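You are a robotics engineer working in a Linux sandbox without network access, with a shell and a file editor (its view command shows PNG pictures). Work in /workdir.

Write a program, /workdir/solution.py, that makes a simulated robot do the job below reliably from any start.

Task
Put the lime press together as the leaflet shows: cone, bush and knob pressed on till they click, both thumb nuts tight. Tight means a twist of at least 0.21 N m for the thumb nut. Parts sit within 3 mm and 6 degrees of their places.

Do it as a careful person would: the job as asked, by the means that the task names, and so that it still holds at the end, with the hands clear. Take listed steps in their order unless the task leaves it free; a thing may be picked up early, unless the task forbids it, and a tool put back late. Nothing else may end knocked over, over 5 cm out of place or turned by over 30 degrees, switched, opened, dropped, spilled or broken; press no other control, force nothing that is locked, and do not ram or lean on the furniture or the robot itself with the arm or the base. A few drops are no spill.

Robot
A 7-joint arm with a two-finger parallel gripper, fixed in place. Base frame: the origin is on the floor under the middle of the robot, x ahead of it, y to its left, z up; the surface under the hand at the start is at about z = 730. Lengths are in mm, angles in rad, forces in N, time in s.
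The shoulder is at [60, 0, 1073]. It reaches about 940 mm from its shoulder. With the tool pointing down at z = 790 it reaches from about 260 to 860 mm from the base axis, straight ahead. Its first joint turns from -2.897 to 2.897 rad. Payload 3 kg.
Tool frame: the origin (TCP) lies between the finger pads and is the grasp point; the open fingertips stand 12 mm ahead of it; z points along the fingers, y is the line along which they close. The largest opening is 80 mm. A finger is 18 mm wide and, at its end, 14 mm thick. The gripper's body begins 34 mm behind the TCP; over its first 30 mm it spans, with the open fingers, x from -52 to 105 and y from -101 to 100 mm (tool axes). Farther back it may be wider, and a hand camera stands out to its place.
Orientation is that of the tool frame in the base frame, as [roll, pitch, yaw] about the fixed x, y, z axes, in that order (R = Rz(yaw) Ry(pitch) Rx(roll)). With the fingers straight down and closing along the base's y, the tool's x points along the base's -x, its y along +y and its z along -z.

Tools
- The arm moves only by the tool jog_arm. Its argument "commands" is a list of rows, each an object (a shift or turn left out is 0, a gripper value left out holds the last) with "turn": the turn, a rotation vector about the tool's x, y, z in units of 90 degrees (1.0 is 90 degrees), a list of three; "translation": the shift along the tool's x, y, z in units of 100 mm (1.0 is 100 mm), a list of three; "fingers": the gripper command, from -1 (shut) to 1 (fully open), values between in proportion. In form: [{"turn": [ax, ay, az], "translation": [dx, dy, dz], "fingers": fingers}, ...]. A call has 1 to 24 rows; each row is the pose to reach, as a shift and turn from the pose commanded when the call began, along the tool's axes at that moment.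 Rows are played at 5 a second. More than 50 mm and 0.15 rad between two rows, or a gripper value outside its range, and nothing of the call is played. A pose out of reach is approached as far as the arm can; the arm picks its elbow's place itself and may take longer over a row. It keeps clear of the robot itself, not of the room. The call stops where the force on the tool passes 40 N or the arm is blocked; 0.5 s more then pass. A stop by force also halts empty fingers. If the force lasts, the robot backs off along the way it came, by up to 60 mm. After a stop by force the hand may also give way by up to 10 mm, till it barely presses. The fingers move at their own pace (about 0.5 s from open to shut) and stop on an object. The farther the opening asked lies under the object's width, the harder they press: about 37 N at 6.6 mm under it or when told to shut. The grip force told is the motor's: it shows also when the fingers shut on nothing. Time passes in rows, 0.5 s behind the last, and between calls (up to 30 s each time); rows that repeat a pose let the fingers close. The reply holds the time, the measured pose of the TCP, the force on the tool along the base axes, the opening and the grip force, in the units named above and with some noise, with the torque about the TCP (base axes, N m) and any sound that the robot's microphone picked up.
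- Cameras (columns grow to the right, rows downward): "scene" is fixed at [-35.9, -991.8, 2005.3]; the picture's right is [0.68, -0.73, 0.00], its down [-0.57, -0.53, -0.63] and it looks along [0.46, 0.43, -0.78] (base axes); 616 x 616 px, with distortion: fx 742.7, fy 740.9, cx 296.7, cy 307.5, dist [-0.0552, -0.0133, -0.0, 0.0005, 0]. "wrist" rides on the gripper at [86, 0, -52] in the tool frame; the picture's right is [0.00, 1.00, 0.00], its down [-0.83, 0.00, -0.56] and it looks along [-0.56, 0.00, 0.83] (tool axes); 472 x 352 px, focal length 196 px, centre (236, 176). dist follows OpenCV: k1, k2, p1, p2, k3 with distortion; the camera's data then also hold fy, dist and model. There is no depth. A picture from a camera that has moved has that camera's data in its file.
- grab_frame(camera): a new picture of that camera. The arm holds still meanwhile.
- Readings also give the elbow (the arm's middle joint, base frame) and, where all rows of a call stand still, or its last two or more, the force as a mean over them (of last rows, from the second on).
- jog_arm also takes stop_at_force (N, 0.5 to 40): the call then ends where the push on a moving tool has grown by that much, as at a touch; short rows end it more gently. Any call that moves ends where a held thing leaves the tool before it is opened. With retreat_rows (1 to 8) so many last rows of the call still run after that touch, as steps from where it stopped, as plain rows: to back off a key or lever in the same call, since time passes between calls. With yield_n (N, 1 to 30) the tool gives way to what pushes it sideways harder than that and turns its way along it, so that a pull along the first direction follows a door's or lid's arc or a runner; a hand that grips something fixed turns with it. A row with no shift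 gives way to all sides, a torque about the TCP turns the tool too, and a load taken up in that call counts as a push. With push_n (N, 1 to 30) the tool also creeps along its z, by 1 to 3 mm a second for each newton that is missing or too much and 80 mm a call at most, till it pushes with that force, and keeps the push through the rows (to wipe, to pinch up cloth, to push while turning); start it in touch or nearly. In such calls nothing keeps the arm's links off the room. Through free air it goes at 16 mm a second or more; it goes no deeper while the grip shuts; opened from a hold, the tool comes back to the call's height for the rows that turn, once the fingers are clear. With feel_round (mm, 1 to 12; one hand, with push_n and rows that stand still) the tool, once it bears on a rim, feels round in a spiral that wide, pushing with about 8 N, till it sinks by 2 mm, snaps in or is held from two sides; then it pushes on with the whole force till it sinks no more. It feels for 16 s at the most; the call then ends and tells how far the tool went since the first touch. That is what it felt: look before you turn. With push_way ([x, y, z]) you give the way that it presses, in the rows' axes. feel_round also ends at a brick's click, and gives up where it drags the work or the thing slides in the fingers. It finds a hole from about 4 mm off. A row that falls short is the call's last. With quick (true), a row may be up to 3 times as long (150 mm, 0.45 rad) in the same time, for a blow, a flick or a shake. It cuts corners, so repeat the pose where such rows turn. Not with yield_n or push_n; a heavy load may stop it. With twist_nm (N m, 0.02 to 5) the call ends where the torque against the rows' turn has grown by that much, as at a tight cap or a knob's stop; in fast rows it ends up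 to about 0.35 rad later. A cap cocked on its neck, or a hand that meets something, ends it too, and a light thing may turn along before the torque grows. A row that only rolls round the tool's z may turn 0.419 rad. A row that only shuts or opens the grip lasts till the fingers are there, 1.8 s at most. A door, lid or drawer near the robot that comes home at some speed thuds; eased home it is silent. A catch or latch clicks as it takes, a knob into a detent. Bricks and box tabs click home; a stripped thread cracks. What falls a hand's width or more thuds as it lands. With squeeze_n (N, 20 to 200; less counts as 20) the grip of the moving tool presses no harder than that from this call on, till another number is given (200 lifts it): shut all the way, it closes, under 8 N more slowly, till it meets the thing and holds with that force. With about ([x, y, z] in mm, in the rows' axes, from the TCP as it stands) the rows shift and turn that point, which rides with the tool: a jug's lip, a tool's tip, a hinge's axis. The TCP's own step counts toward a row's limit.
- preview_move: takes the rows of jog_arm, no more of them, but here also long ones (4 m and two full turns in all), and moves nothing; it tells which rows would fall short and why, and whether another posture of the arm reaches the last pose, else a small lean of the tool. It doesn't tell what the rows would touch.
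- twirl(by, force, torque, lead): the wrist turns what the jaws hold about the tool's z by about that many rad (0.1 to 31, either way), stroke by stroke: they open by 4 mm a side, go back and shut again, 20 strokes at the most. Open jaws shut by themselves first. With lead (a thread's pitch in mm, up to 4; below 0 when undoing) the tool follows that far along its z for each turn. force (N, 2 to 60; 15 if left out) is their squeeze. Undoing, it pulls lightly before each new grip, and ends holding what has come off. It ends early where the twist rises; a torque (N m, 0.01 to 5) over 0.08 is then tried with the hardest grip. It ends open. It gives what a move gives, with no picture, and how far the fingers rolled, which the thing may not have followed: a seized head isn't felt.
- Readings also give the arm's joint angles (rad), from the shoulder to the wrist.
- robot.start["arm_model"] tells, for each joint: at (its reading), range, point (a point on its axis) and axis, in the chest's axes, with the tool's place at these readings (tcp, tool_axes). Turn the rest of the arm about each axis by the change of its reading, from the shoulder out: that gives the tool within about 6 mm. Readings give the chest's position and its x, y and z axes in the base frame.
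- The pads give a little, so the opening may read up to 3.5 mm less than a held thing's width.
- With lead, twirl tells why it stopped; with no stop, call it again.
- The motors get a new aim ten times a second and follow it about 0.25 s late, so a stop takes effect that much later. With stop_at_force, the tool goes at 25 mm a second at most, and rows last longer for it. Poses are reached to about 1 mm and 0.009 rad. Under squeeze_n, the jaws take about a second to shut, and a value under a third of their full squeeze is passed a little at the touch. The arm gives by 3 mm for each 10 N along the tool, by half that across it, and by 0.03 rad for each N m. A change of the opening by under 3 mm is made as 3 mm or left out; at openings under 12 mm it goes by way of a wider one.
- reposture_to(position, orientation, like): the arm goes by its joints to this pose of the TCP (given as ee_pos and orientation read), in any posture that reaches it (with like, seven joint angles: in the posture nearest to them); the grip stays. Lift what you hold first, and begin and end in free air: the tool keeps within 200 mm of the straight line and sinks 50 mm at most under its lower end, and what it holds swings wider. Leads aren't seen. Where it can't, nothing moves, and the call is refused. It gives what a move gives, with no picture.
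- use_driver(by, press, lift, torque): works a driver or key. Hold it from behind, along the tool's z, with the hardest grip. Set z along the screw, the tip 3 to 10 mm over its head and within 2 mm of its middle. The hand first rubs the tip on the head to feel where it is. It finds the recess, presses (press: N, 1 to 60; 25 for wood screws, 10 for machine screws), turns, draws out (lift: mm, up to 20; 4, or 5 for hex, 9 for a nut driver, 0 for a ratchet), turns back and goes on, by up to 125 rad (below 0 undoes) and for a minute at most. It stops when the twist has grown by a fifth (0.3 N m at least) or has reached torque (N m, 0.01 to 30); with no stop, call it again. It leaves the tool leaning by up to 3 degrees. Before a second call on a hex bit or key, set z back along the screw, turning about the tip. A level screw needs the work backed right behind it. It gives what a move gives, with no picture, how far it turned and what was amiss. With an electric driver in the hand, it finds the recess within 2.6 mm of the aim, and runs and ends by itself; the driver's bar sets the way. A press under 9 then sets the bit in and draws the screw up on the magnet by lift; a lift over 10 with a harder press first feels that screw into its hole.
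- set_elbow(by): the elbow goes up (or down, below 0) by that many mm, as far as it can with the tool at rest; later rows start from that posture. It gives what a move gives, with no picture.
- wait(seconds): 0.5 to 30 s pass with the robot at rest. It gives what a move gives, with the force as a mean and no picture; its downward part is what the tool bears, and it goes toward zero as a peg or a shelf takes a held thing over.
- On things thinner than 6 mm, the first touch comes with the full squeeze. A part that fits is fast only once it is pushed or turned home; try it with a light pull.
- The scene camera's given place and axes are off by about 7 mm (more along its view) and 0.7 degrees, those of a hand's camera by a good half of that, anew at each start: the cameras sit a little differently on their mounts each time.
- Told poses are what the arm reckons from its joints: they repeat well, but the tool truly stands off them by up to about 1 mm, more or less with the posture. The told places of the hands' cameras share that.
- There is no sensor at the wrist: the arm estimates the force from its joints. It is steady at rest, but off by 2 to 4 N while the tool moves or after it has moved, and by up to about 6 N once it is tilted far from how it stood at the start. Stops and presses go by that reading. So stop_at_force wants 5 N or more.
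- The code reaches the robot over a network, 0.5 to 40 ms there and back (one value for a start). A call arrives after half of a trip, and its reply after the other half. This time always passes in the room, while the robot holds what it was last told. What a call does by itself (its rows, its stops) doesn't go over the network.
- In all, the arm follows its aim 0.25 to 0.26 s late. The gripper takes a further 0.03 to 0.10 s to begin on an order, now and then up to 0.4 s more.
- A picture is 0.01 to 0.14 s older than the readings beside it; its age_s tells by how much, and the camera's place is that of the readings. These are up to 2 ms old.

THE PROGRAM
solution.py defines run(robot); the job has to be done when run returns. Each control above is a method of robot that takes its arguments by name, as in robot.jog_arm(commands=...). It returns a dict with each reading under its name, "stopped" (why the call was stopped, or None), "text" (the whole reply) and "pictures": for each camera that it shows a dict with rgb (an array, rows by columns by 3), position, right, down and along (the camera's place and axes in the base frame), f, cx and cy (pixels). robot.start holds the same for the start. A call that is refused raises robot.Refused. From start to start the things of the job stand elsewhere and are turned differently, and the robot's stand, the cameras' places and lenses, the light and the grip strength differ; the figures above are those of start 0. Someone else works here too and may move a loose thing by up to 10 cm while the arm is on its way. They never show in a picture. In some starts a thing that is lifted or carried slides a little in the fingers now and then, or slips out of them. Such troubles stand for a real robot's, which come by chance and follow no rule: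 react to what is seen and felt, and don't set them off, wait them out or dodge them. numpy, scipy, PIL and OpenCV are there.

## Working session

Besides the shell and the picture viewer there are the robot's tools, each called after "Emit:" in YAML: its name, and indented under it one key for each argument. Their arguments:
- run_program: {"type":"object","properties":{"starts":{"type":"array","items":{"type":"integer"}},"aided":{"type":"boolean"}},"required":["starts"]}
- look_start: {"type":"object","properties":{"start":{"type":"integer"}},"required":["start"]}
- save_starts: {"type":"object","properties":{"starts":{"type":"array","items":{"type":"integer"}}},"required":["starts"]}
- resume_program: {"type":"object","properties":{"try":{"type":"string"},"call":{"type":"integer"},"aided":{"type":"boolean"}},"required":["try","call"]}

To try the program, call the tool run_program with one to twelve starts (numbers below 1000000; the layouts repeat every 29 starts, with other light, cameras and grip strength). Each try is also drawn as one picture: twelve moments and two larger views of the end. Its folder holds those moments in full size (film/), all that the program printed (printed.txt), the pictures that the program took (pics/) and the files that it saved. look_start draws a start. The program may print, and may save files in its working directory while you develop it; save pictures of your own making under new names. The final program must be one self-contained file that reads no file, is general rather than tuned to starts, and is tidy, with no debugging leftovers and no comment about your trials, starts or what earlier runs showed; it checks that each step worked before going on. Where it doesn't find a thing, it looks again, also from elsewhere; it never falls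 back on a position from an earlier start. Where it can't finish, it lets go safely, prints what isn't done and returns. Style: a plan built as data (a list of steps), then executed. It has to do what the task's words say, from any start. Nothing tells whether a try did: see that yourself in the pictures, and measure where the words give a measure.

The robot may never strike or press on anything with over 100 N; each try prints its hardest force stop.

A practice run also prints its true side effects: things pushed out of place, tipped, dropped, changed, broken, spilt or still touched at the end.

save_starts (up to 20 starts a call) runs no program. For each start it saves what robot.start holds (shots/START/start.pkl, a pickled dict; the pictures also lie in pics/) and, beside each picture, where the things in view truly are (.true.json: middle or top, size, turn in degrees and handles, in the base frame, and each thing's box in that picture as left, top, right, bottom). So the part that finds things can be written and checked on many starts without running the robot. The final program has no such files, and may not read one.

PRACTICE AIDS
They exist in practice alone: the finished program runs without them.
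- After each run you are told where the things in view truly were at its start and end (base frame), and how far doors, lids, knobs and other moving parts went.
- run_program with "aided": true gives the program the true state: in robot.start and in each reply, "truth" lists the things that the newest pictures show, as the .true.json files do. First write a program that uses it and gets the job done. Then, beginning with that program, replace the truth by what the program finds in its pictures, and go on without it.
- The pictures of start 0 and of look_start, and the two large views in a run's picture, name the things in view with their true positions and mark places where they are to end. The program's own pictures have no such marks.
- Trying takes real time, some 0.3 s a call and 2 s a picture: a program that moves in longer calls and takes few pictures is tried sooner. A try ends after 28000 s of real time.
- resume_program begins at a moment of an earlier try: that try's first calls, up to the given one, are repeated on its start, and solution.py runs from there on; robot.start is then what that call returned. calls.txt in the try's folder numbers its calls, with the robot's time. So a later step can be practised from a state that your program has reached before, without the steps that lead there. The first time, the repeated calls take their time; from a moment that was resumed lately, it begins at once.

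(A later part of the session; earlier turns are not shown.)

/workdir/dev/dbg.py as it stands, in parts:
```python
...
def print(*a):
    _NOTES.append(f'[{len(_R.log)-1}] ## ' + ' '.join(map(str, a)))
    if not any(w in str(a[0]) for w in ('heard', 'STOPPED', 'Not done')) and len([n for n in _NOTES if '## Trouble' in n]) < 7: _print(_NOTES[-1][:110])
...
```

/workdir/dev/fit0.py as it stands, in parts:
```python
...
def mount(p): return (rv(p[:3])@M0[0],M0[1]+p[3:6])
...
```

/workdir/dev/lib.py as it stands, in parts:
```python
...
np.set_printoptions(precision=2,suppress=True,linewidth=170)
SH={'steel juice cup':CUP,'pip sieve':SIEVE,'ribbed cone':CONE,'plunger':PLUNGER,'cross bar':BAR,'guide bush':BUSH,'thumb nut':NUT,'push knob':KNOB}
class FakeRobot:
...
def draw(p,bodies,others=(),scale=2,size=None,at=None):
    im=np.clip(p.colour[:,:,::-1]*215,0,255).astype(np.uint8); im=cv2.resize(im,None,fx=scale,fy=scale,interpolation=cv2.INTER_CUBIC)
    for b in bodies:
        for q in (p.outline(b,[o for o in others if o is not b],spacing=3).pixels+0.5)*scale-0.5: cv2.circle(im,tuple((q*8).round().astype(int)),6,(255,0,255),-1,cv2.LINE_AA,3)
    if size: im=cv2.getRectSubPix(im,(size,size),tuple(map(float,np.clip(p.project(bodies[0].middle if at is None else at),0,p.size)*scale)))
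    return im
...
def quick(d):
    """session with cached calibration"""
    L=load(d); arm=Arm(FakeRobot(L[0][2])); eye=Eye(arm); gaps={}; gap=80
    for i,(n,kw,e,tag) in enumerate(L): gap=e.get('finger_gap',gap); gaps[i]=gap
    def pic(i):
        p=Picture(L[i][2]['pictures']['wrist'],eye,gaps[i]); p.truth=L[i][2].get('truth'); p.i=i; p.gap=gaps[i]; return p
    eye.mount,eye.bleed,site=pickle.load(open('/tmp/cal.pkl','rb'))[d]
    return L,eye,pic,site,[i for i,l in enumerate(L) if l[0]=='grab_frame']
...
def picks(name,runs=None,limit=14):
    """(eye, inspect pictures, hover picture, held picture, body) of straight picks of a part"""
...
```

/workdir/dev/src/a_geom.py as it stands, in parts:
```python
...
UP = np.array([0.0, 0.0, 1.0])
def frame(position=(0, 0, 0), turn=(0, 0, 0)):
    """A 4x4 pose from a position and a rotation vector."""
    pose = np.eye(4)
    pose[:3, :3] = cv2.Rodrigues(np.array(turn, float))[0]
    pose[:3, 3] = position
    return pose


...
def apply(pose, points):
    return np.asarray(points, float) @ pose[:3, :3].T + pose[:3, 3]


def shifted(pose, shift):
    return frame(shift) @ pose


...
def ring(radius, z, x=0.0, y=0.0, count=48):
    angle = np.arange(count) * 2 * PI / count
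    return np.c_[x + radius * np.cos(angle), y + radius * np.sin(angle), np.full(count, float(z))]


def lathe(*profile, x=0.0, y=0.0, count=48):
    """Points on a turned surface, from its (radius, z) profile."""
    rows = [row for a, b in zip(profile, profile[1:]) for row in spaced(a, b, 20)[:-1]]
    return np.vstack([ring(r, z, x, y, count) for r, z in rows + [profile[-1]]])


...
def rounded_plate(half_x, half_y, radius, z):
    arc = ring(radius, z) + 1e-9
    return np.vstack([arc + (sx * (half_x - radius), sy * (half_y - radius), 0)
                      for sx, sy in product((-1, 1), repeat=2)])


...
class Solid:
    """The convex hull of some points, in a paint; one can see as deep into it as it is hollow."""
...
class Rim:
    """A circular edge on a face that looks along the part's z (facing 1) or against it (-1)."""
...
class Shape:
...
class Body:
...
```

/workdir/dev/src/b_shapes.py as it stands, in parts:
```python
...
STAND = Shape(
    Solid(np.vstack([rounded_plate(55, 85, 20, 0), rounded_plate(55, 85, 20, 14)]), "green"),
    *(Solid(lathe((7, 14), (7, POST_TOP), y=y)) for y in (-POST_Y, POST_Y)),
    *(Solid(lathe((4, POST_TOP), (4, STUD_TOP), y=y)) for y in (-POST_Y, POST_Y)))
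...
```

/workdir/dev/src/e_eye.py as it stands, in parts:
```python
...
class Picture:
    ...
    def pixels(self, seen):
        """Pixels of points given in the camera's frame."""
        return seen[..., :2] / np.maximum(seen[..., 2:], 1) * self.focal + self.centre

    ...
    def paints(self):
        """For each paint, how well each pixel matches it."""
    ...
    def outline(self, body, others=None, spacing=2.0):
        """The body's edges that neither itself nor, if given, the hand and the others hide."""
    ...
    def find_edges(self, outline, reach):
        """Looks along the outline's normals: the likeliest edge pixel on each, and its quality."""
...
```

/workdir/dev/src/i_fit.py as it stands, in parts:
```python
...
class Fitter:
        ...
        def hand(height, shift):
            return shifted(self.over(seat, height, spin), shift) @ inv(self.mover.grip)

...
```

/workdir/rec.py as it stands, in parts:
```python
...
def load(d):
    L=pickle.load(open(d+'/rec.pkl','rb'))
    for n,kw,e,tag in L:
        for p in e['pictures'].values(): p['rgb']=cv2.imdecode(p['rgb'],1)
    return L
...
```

View /workdir/v/a.png

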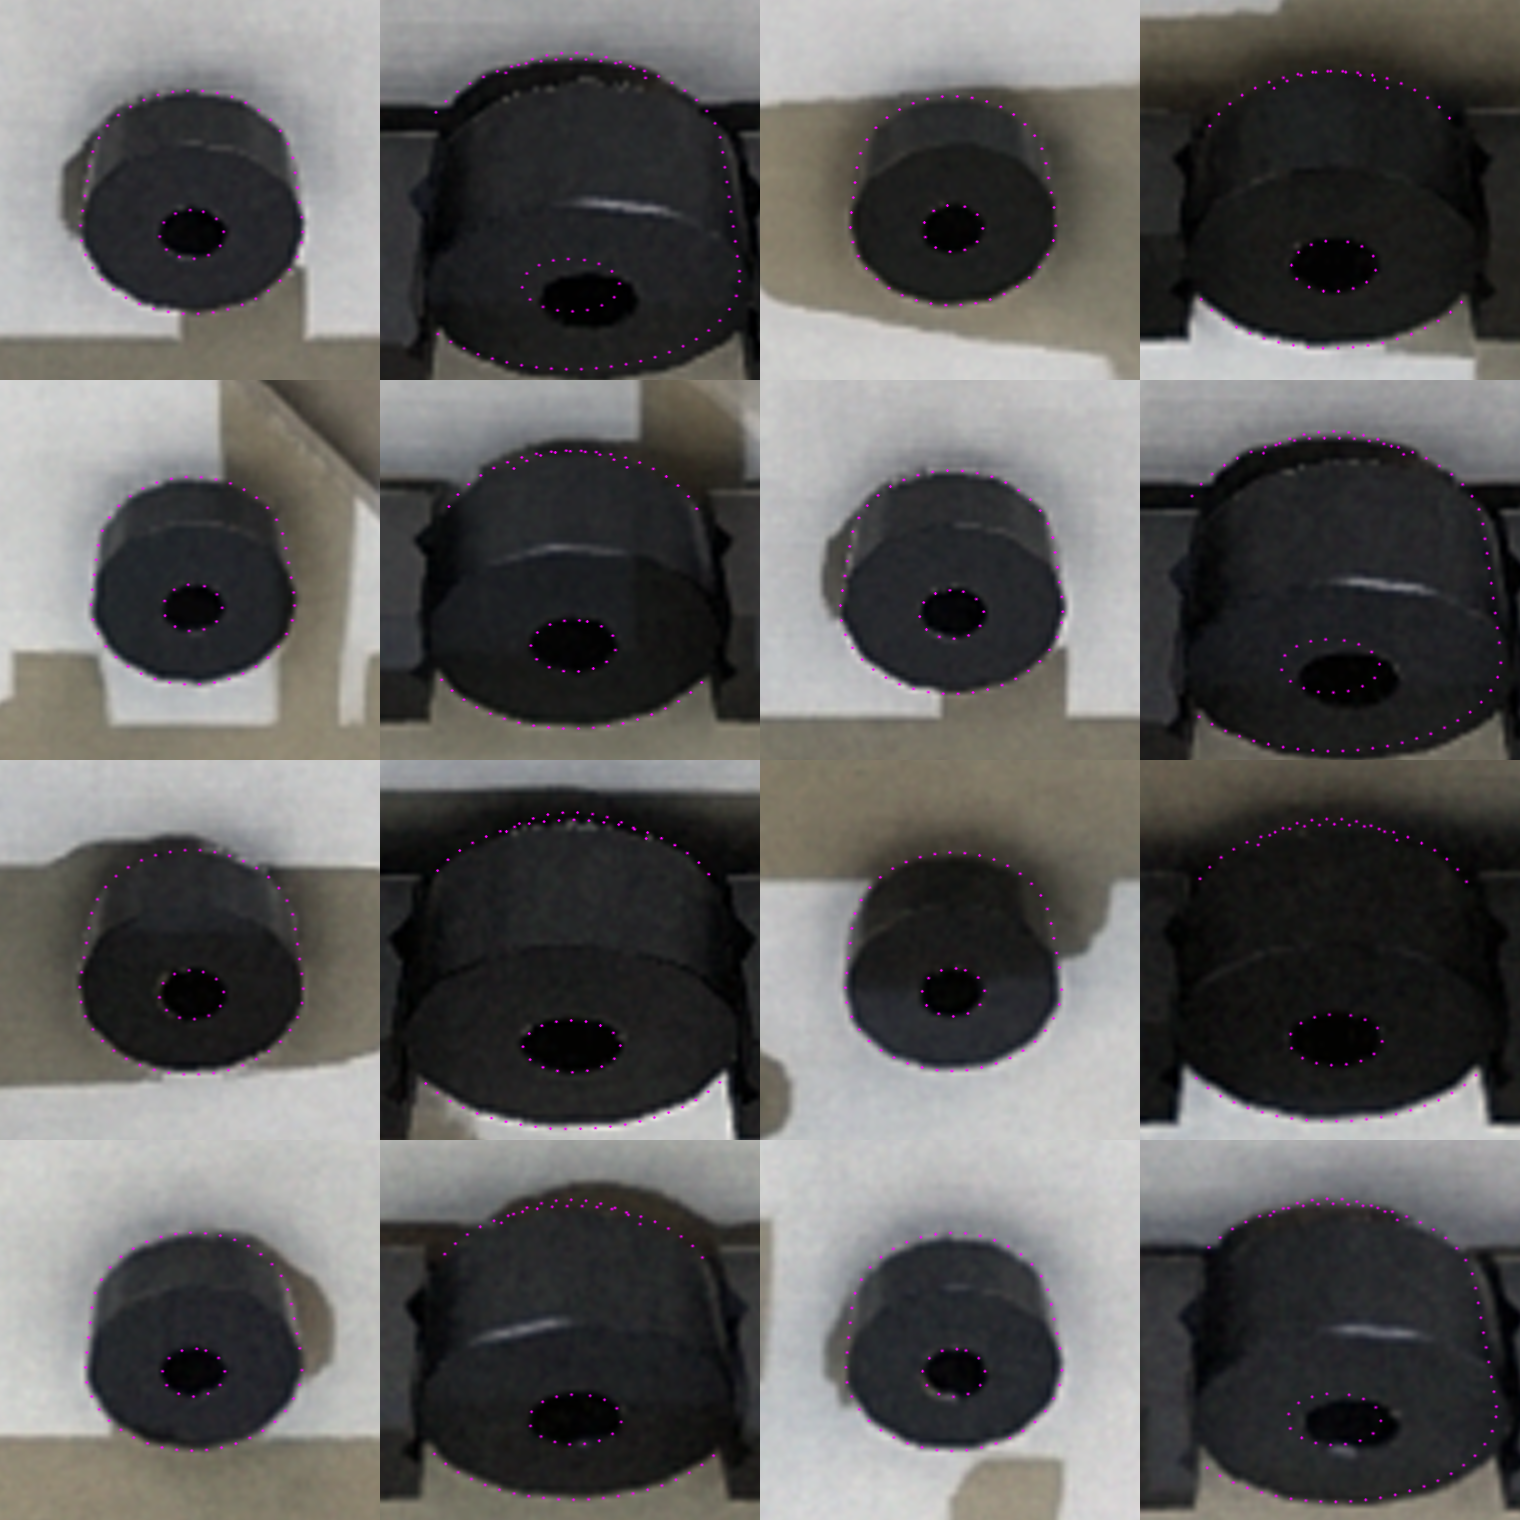

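```bash
cd /workdir; cat > /tmp/t23.py <<'E'
exec(open('/workdir/dev/lib.py').read())
ims=[]
for d in ('runs/026_start2','runs/027_start7'):
    L,eye,pic,site,idx=quick(d); b=Body(STAND,site)
    for k,at in ((8,(0,68,165)),(9,(0,68,165)),(10,(0,-68,160)),(9,(-55,68,7)),(5,(-50,70,7)),(5,(50,-70,7))):
        p=pic(idx[k]); ims.append(draw(p,[b],scale=7,size=500,at=apply(site,at)))
cv2.imwrite('/workdir/v/a.png',np.vstack([np.hstack(ims[i:i+4]) for i in range(0,12,4)]))
E
python3 /tmp/t23.py
```

```text
(no output)
```

View /workdir/v/a.png

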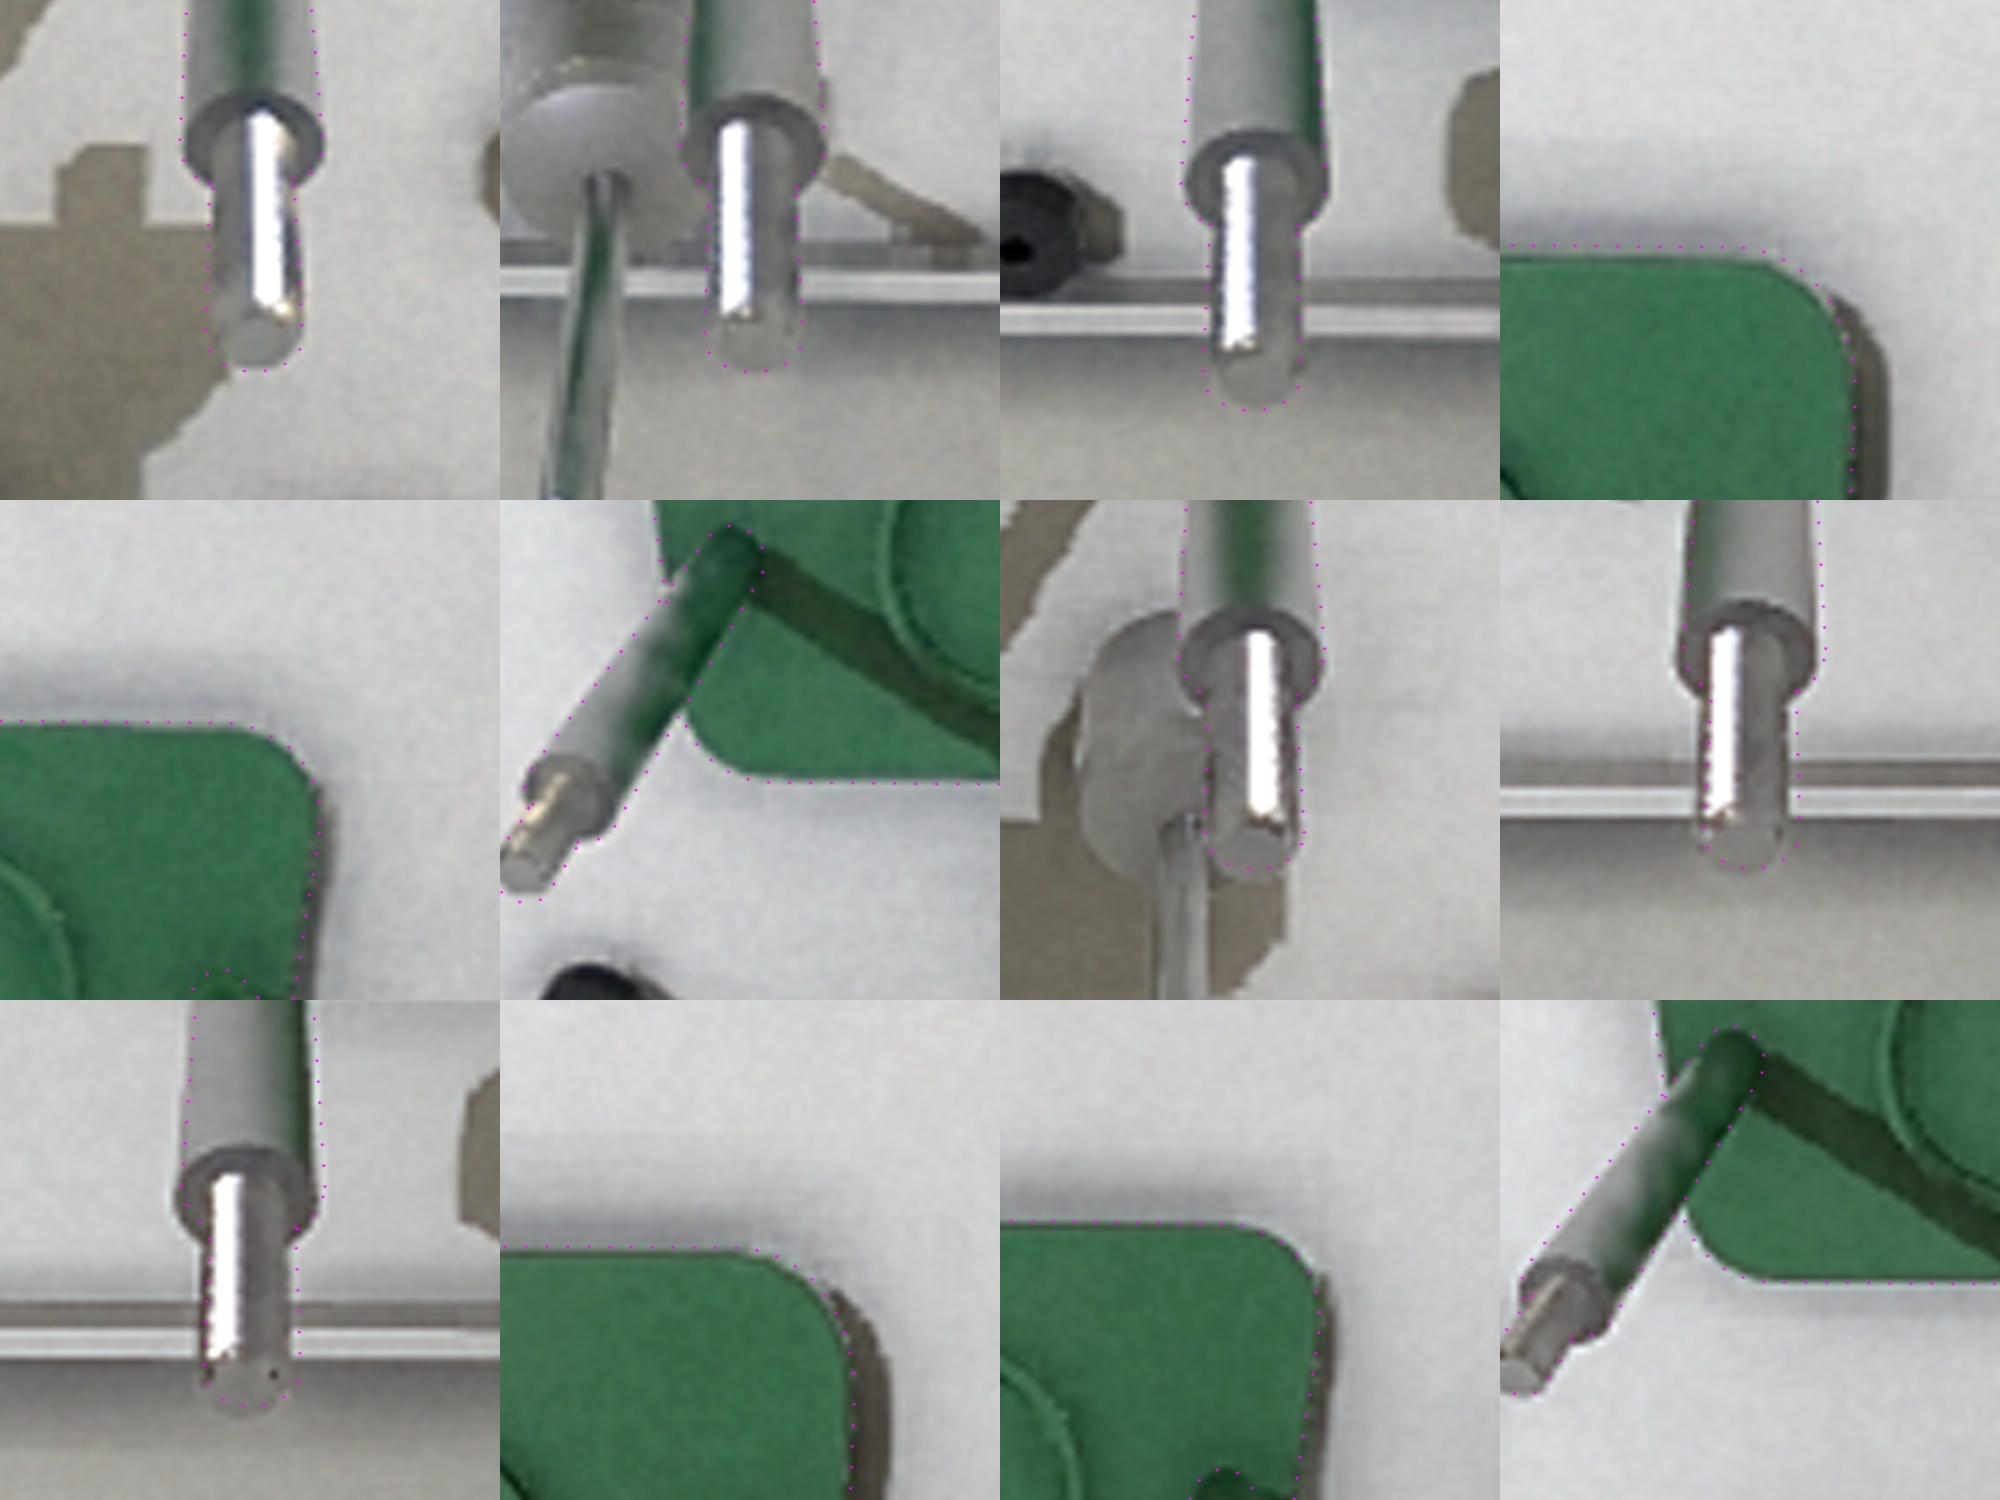

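```bash
cd /workdir; cat > /tmp/t24.py <<'E'
# global bundle adjustment: shared dims + pad gauge, per start mount turn/stand pose/bleed, per picture kinematic error
exec(open('/workdir/dev/lib.py').read())
import scipy.sparse as sp, scipy.sparse.linalg as spl
D=dict(gx=(0,2),gz=(0,2),
 s_z0=(0,1),s_z1=(14,.7),s_hx=(55,.15),s_hy=(85,.15),s_r=(20,1),s_pr=(7,.2),s_pt=(150,.2),s_sr=(4,.1),s_ch=(.7,.5),
 n_hb=(5.5,1),n_r=(14.7,.5),n_h=(4.2,.5),n_top=(17,.2),
 b_r0=(8.3,.5),b_z=(10,1),b_r=(14,.2),b_h=(5.4,.5),b_top=(21,.2),
 c_r0=(28.2,1),c_r=(29.2,.3),c_h=(25.6,1),c_top=(60,.2),
 k_r0=(11.5,1),k_z1=(13.7,1),k_r=(19,.3),k_z2=(26,1),k_r3=(12.6,1),k_top=(31,.3),
 o_r=(18,.3),o_z1=(17,1),o_r2=(15.1,1),o_r3=(9.9,1),o_top=(37,1),
 v_r0=(24.8,1),v_z=(8,.5),v_r=(29,.3),v_top=(24,.2),
 p_r=(24.4,.3),p_z=(39.4,1),p_r2=(21,2),p_z2=(42.7,1),p_rod=(5,.1),p_top=(125,.3))
names=list(D); x0=np.array([D[k][0] for k in names],float); sd=np.array([D[k][1] for k in names],float); x=x0.copy()
def shapes(x):
    g=type('g',(),dict(zip(names,x)))
    return dict(
 s=Shape(Solid(np.vstack([rounded_plate(g.s_hx,g.s_hy,g.s_r,g.s_z0),rounded_plate(g.s_hx,g.s_hy,g.s_r,g.s_z1)]),'green'),*(Solid(lathe((g.s_pr,14),(g.s_pr,g.s_pt),y=y)) for y in(-68,68)),*(Solid(lathe((g.s_sr,g.s_pt),(g.s_sr,175-g.s_ch),(g.s_sr-g.s_ch,175),y=y)) for y in(-68,68))),
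 n=Shape(Solid(lathe((8,0),(8,g.n_hb)),'dark'),Solid(lathe((g.n_r,g.n_hb),(g.n_r,g.n_top)),'dark'),rims=[Rim(ring(g.n_h,g.n_top))]),
 b=Shape(Solid(lathe((g.b_r0,0),(g.b_r0,g.b_z)),'gold'),Solid(lathe((g.b_r,g.b_z),(g.b_r,g.b_top)),'gold'),rims=[Rim(ring(g.b_h,g.b_top))]),
 c=Shape(Solid(lathe((g.c_r0,0),(g.c_r,1),(g.c_r,g.c_top))),rims=[Rim(ring(g.c_h,g.c_top))]),
 k=Shape(Solid(lathe((g.k_r0,0),(g.k_r0,9)),'red'),Solid(lathe((g.k_r0,9),(g.k_r,g.k_z1),(g.k_r,g.k_z2),(g.k_r3,g.k_top)),'red')),
 o=Shape(Solid(lathe((g.o_r,0),(g.o_r,g.o_z1),(g.o_r2,25),(g.o_r3,32),(.5,g.o_top)),'gold')),
 v=Shape(Solid(lathe((g.v_r0,0),(g.v_r0,g.v_z)),'orange'),Solid(lathe((g.v_r,g.v_z),(g.v_r,g.v_top)),'orange',hollow=14)),
 p=Shape(Solid(lathe((g.p_r,0),(g.p_r,g.p_z),(g.p_r2,g.p_z2))),Solid(lathe((g.p_rod,g.p_z2),(g.p_rod,g.p_top)))))
KEY={'thumb nut':'n','bush':'b','cup':'c','knob':'k','cone':'o','sieve':'v','plunger':'p'}
starts=[]
for d in pickle.load(open('/tmp/cal.pkl','rb')):
    if d in('runs/027_start2','runs/023_start20','runs/020_start8'): continue
    L,eye,pic,site,idx=quick(d); S=dict(eye=eye,m0=eye.mount.copy(),b0=eye.bleed,u=np.zeros(4),items=[])
    S['items'].append(['s',site,[pic(i) for i in idx[:12]],np.zeros(3)])
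    for nm,k in KEY.items():
        for e,I,h,g,b in picks(nm,[d],2):
            for p in I+[h]: p.eye=eye
            S['items'].append([k,b.pose,I+[h],np.zeros(3)])
    for it in S['items']:
        for p in it[2]:
            p.h0=p.hand.copy(); p.e=np.zeros(3); pn=shapes(x0)[it[0]].paint if False else None
            want={'s':'green','n':'dark','b':'gold','o':'gold','k':'red','v':'orange'}.get(it[0],'steel'); p.paints={want:p.paints[want].astype(np.float32)}
    starts.append(S); del L
print(len(starts),sum(len(it[2]) for S in starts for it in S['items']))
for rnd in range(5):
    sh=shapes(x); shs={k:shapes(x+0.3*e)[k[0]] for k,e in zip(names,np.eye(len(x))) if k[1]=='_'}
    N=len(x); prior=list(sd); val=list(x-x0); H={}; blocks=[]; upd=[]; allm={}
    for S in starts:
        eye=S['eye']; eye.mount=frame((x[0],0,x[1]),S['u'][:3])@S['m0']; eye.bleed=S['b0']+S['u'][3]
        us=list(range(N,N+4)); N+=4; prior+=[.01,.01,.01,.3]; val+=list(S['u']); upd.append((S['u'],us))
        for it in S['items']:
            k,T0,P,t=it; T=T0@frame((*t[:2],0),(0,0,t[2])); ts=list(range(N,N+3)); N+=3; prior+=[5,5,.02 if k=='s' else 1e-5]; val+=list(t); upd.append((t,ts))
            for p in P:
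                p.hand=shifted(p.h0,p.e); es=list(range(N,N+3)); N+=3; prior+=[.35]*3; val+=list(p.e); upd.append((p.e,es))
                o=p.outline(Body(sh[k],T),[])
                if len(o.points)<5: continue
                e,q=p.find_edges(o,3 if rnd==0 else 1.5); hole=o.paints=='hole'; m=((o.pixels-e)*o.normals).sum(1)-eye.bleed*~hole; J=[];cols=[]
                def dv(hand,mount,T): return ((p.pixels(apply(inv(hand@mount)@T,o.points))-o.pixels)*o.normals).sum(1)
                for nm,s2 in shs.items():
                    if nm[0]!=k: continue
                    o2=p.outline(Body(s2,T),None,spacing=0.7); d_,i=cKDTree(np.c_[o2.pixels,3*o2.normals]).query(np.c_[o.pixels,3*o.normals]); o3=p.outline(Body(sh[k],T),None,spacing=0.7); _,i3=cKDTree(np.c_[o3.pixels,3*o3.normals]).query(np.c_[o.pixels,3*o.normals])
                    J.append(np.where(d_<2,((o2.pixels[i]-o3.pixels[i3])*o.normals).sum(1)/0.3,0)); cols.append(names.index(nm))
                E3=np.eye(3)
                J+=[dv(p.hand,frame(.01*E3[a])@eye.mount,T)/.01 for a in(0,2)]; cols+=[0,1]
                J+=[dv(p.hand,frame(turn=1e-4*a)@eye.mount,T)/1e-4 for a in E3]+[-1.0*~hole]; cols+=us
                J+=[dv(p.hand,eye.mount,T@frame(.01*a))/.01 for a in E3[:2]]+[dv(p.hand,eye.mount,T@frame(turn=1e-4*UP))/1e-4]; cols+=ts
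                J+=[dv(shifted(p.hand,.01*a),eye.mount,T)/.01 for a in E3]; cols+=es
                J=np.array(J).T; w=1.0*q/(1+(m/0.5)**2); blocks.append((cols,J.T*w@J,J.T@(w*m))); allm.setdefault(k,[]).extend(m[q>.5])
    Hh=np.diag(1/np.square(prior)); g=np.array(val)/np.square(prior)
    for c,A,b in blocks: Hh[np.ix_(c,c)]+=A; g[c]+=b
    st=-np.linalg.solve(Hh,g); x+=st[:len(x)]
    for arr,c in upd: arr+=st[c]
    print({k:round(float(np.median(np.abs(v))),2) for k,v in allm.items()},x[:2],flush=True)
print({k:round(float(v),2) for k,v in zip(names,x)}); print(np.sqrt(np.diag(inv(Hh))[:2]))
print('turns',np.array([S['u'] for S in starts])*(57.3,57.3,57.3,1)); E=np.array([p.e for S in starts for it in S['items'] for p in it[2]]); print('kin',E.mean(0),E.std(0))
for k in 'snbckovp': E=np.array([p.e for S in starts for it in S['items'] if it[0]==k for p in it[2]]); print(k,E.mean(0),E.std(0))
E
time python3 /tmp/t24.py
```

```text
10 324
{'s': 0.31, 'n': 0.61, 'b': 0.61, 'c': 0.49, 'o': 0.41, 'v': 0.5, 'p': 0.35, 'k': 0.44} [0.08 0.67]
{'s': 0.22, 'n': 0.18, 'b': 0.23, 'c': 0.33, 'o': 0.28, 'v': 0.24, 'p': 0.21, 'k': 0.24} [0.1  0.95]
{'s': 0.2, 'n': 0.14, 'b': 0.16, 'c': 0.3, 'o': 0.26, 'v': 0.18, 'p': 0.18, 'k': 0.2} [0.12 1.02]
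{'s': 0.19, 'n': 0.13, 'b': 0.14, 'c': 0.29, 'o': 0.25, 'v': 0.17, 'p': 0.17, 'k': 0.18} [0.13 1.05]
{'s': 0.19, 'n': 0.13, 'b': 0.14, 'c': 0.28, 'o': 0.25, 'v': 0.17, 'p': 0.17, 'k': 0.17} [0.13 1.07]
{'gx': 0.13, 'gz': 1.07, 's_z0': 1.65, 's_z1': 13.17, 's_hx': 54.78, 's_hy': 84.83, 's_r': 20.6, 's_pr': 7.0, 's_pt': 150.37, 's_sr': 4.07, 's_ch': 1.08, 'n_hb': 5.13, 'n_r': 14.66, 'n_h': 4.19, 'n_top': 17.17, 'b_r0': 8.65, 'b_z': 9.91, 'b_r': 13.91, 'b_h': 5.36, 'b_top': 20.9, 'c_r0': 28.2, 'c_r': 29.26, 'c_h': 25.67, 'c_top': 59.13, 'k_r0': 12.26, 'k_z1': 13.51, 'k_r': 18.85, 'k_z2': 25.37, 'k_r3': 12.6, 'k_top': 31.0, 'o_r': 17.91, 'o_z1': 16.48, 'o_r2': 14.84, 'o_r3': 9.36, 'o_top': 37.0, 'v_r0': 26.04, 'v_z': 7.58, 'v_r': 29.04, 'v_top': 23.65, 'p_r': 24.38, 'p_z': 38.11, 'p_r2': 22.43, 'p_z2': 42.16, 'p_rod': 5.09, 'p_top': 124.65}
[0.05 0.08]
turns [[-0.03 -0.03  0.04 -0.11]
 [-0.03 -0.09  0.04 -0.13]
 [ 0.08 -0.05 -0.06 -0.17]
 [-0.05 -0.11  0.06 -0.06]
 [ 0.04 -0.1  -0.04 -0.09]
 [-0.05 -0.1   0.02 -0.15]
 [ 0.09 -0.08 -0.04 -0.15]
 [ 0.02 -0.09 -0.06 -0.12]
 [ 0.01 -0.09 -0.01 -0.12]
 [ 0.01 -0.09 -0.05 -0.13]]
kin [ 0.  0. -0.] [0.22 0.22 0.15]
s [ 0.    0.   -0.01] [0.27 0.27 0.18]
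n [ 0.   -0.   -0.01] [0.13 0.14 0.1 ]
b [ 0. -0. -0.] [0.18 0.24 0.13]
c [-0.    0.    0.02] [0.19 0.16 0.15]
k [ 0.    0.   -0.01] [0.24 0.13 0.14]
o [-0.    0.    0.04] [0.18 0.15 0.11]
v [ 0.   -0.   -0.01] [0.22 0.27 0.18]
p [-0.    0.    0.01] [0.19 0.13 0.09]
real	1m2.765s
user	1m1.952s
sys	0m1.216s
```

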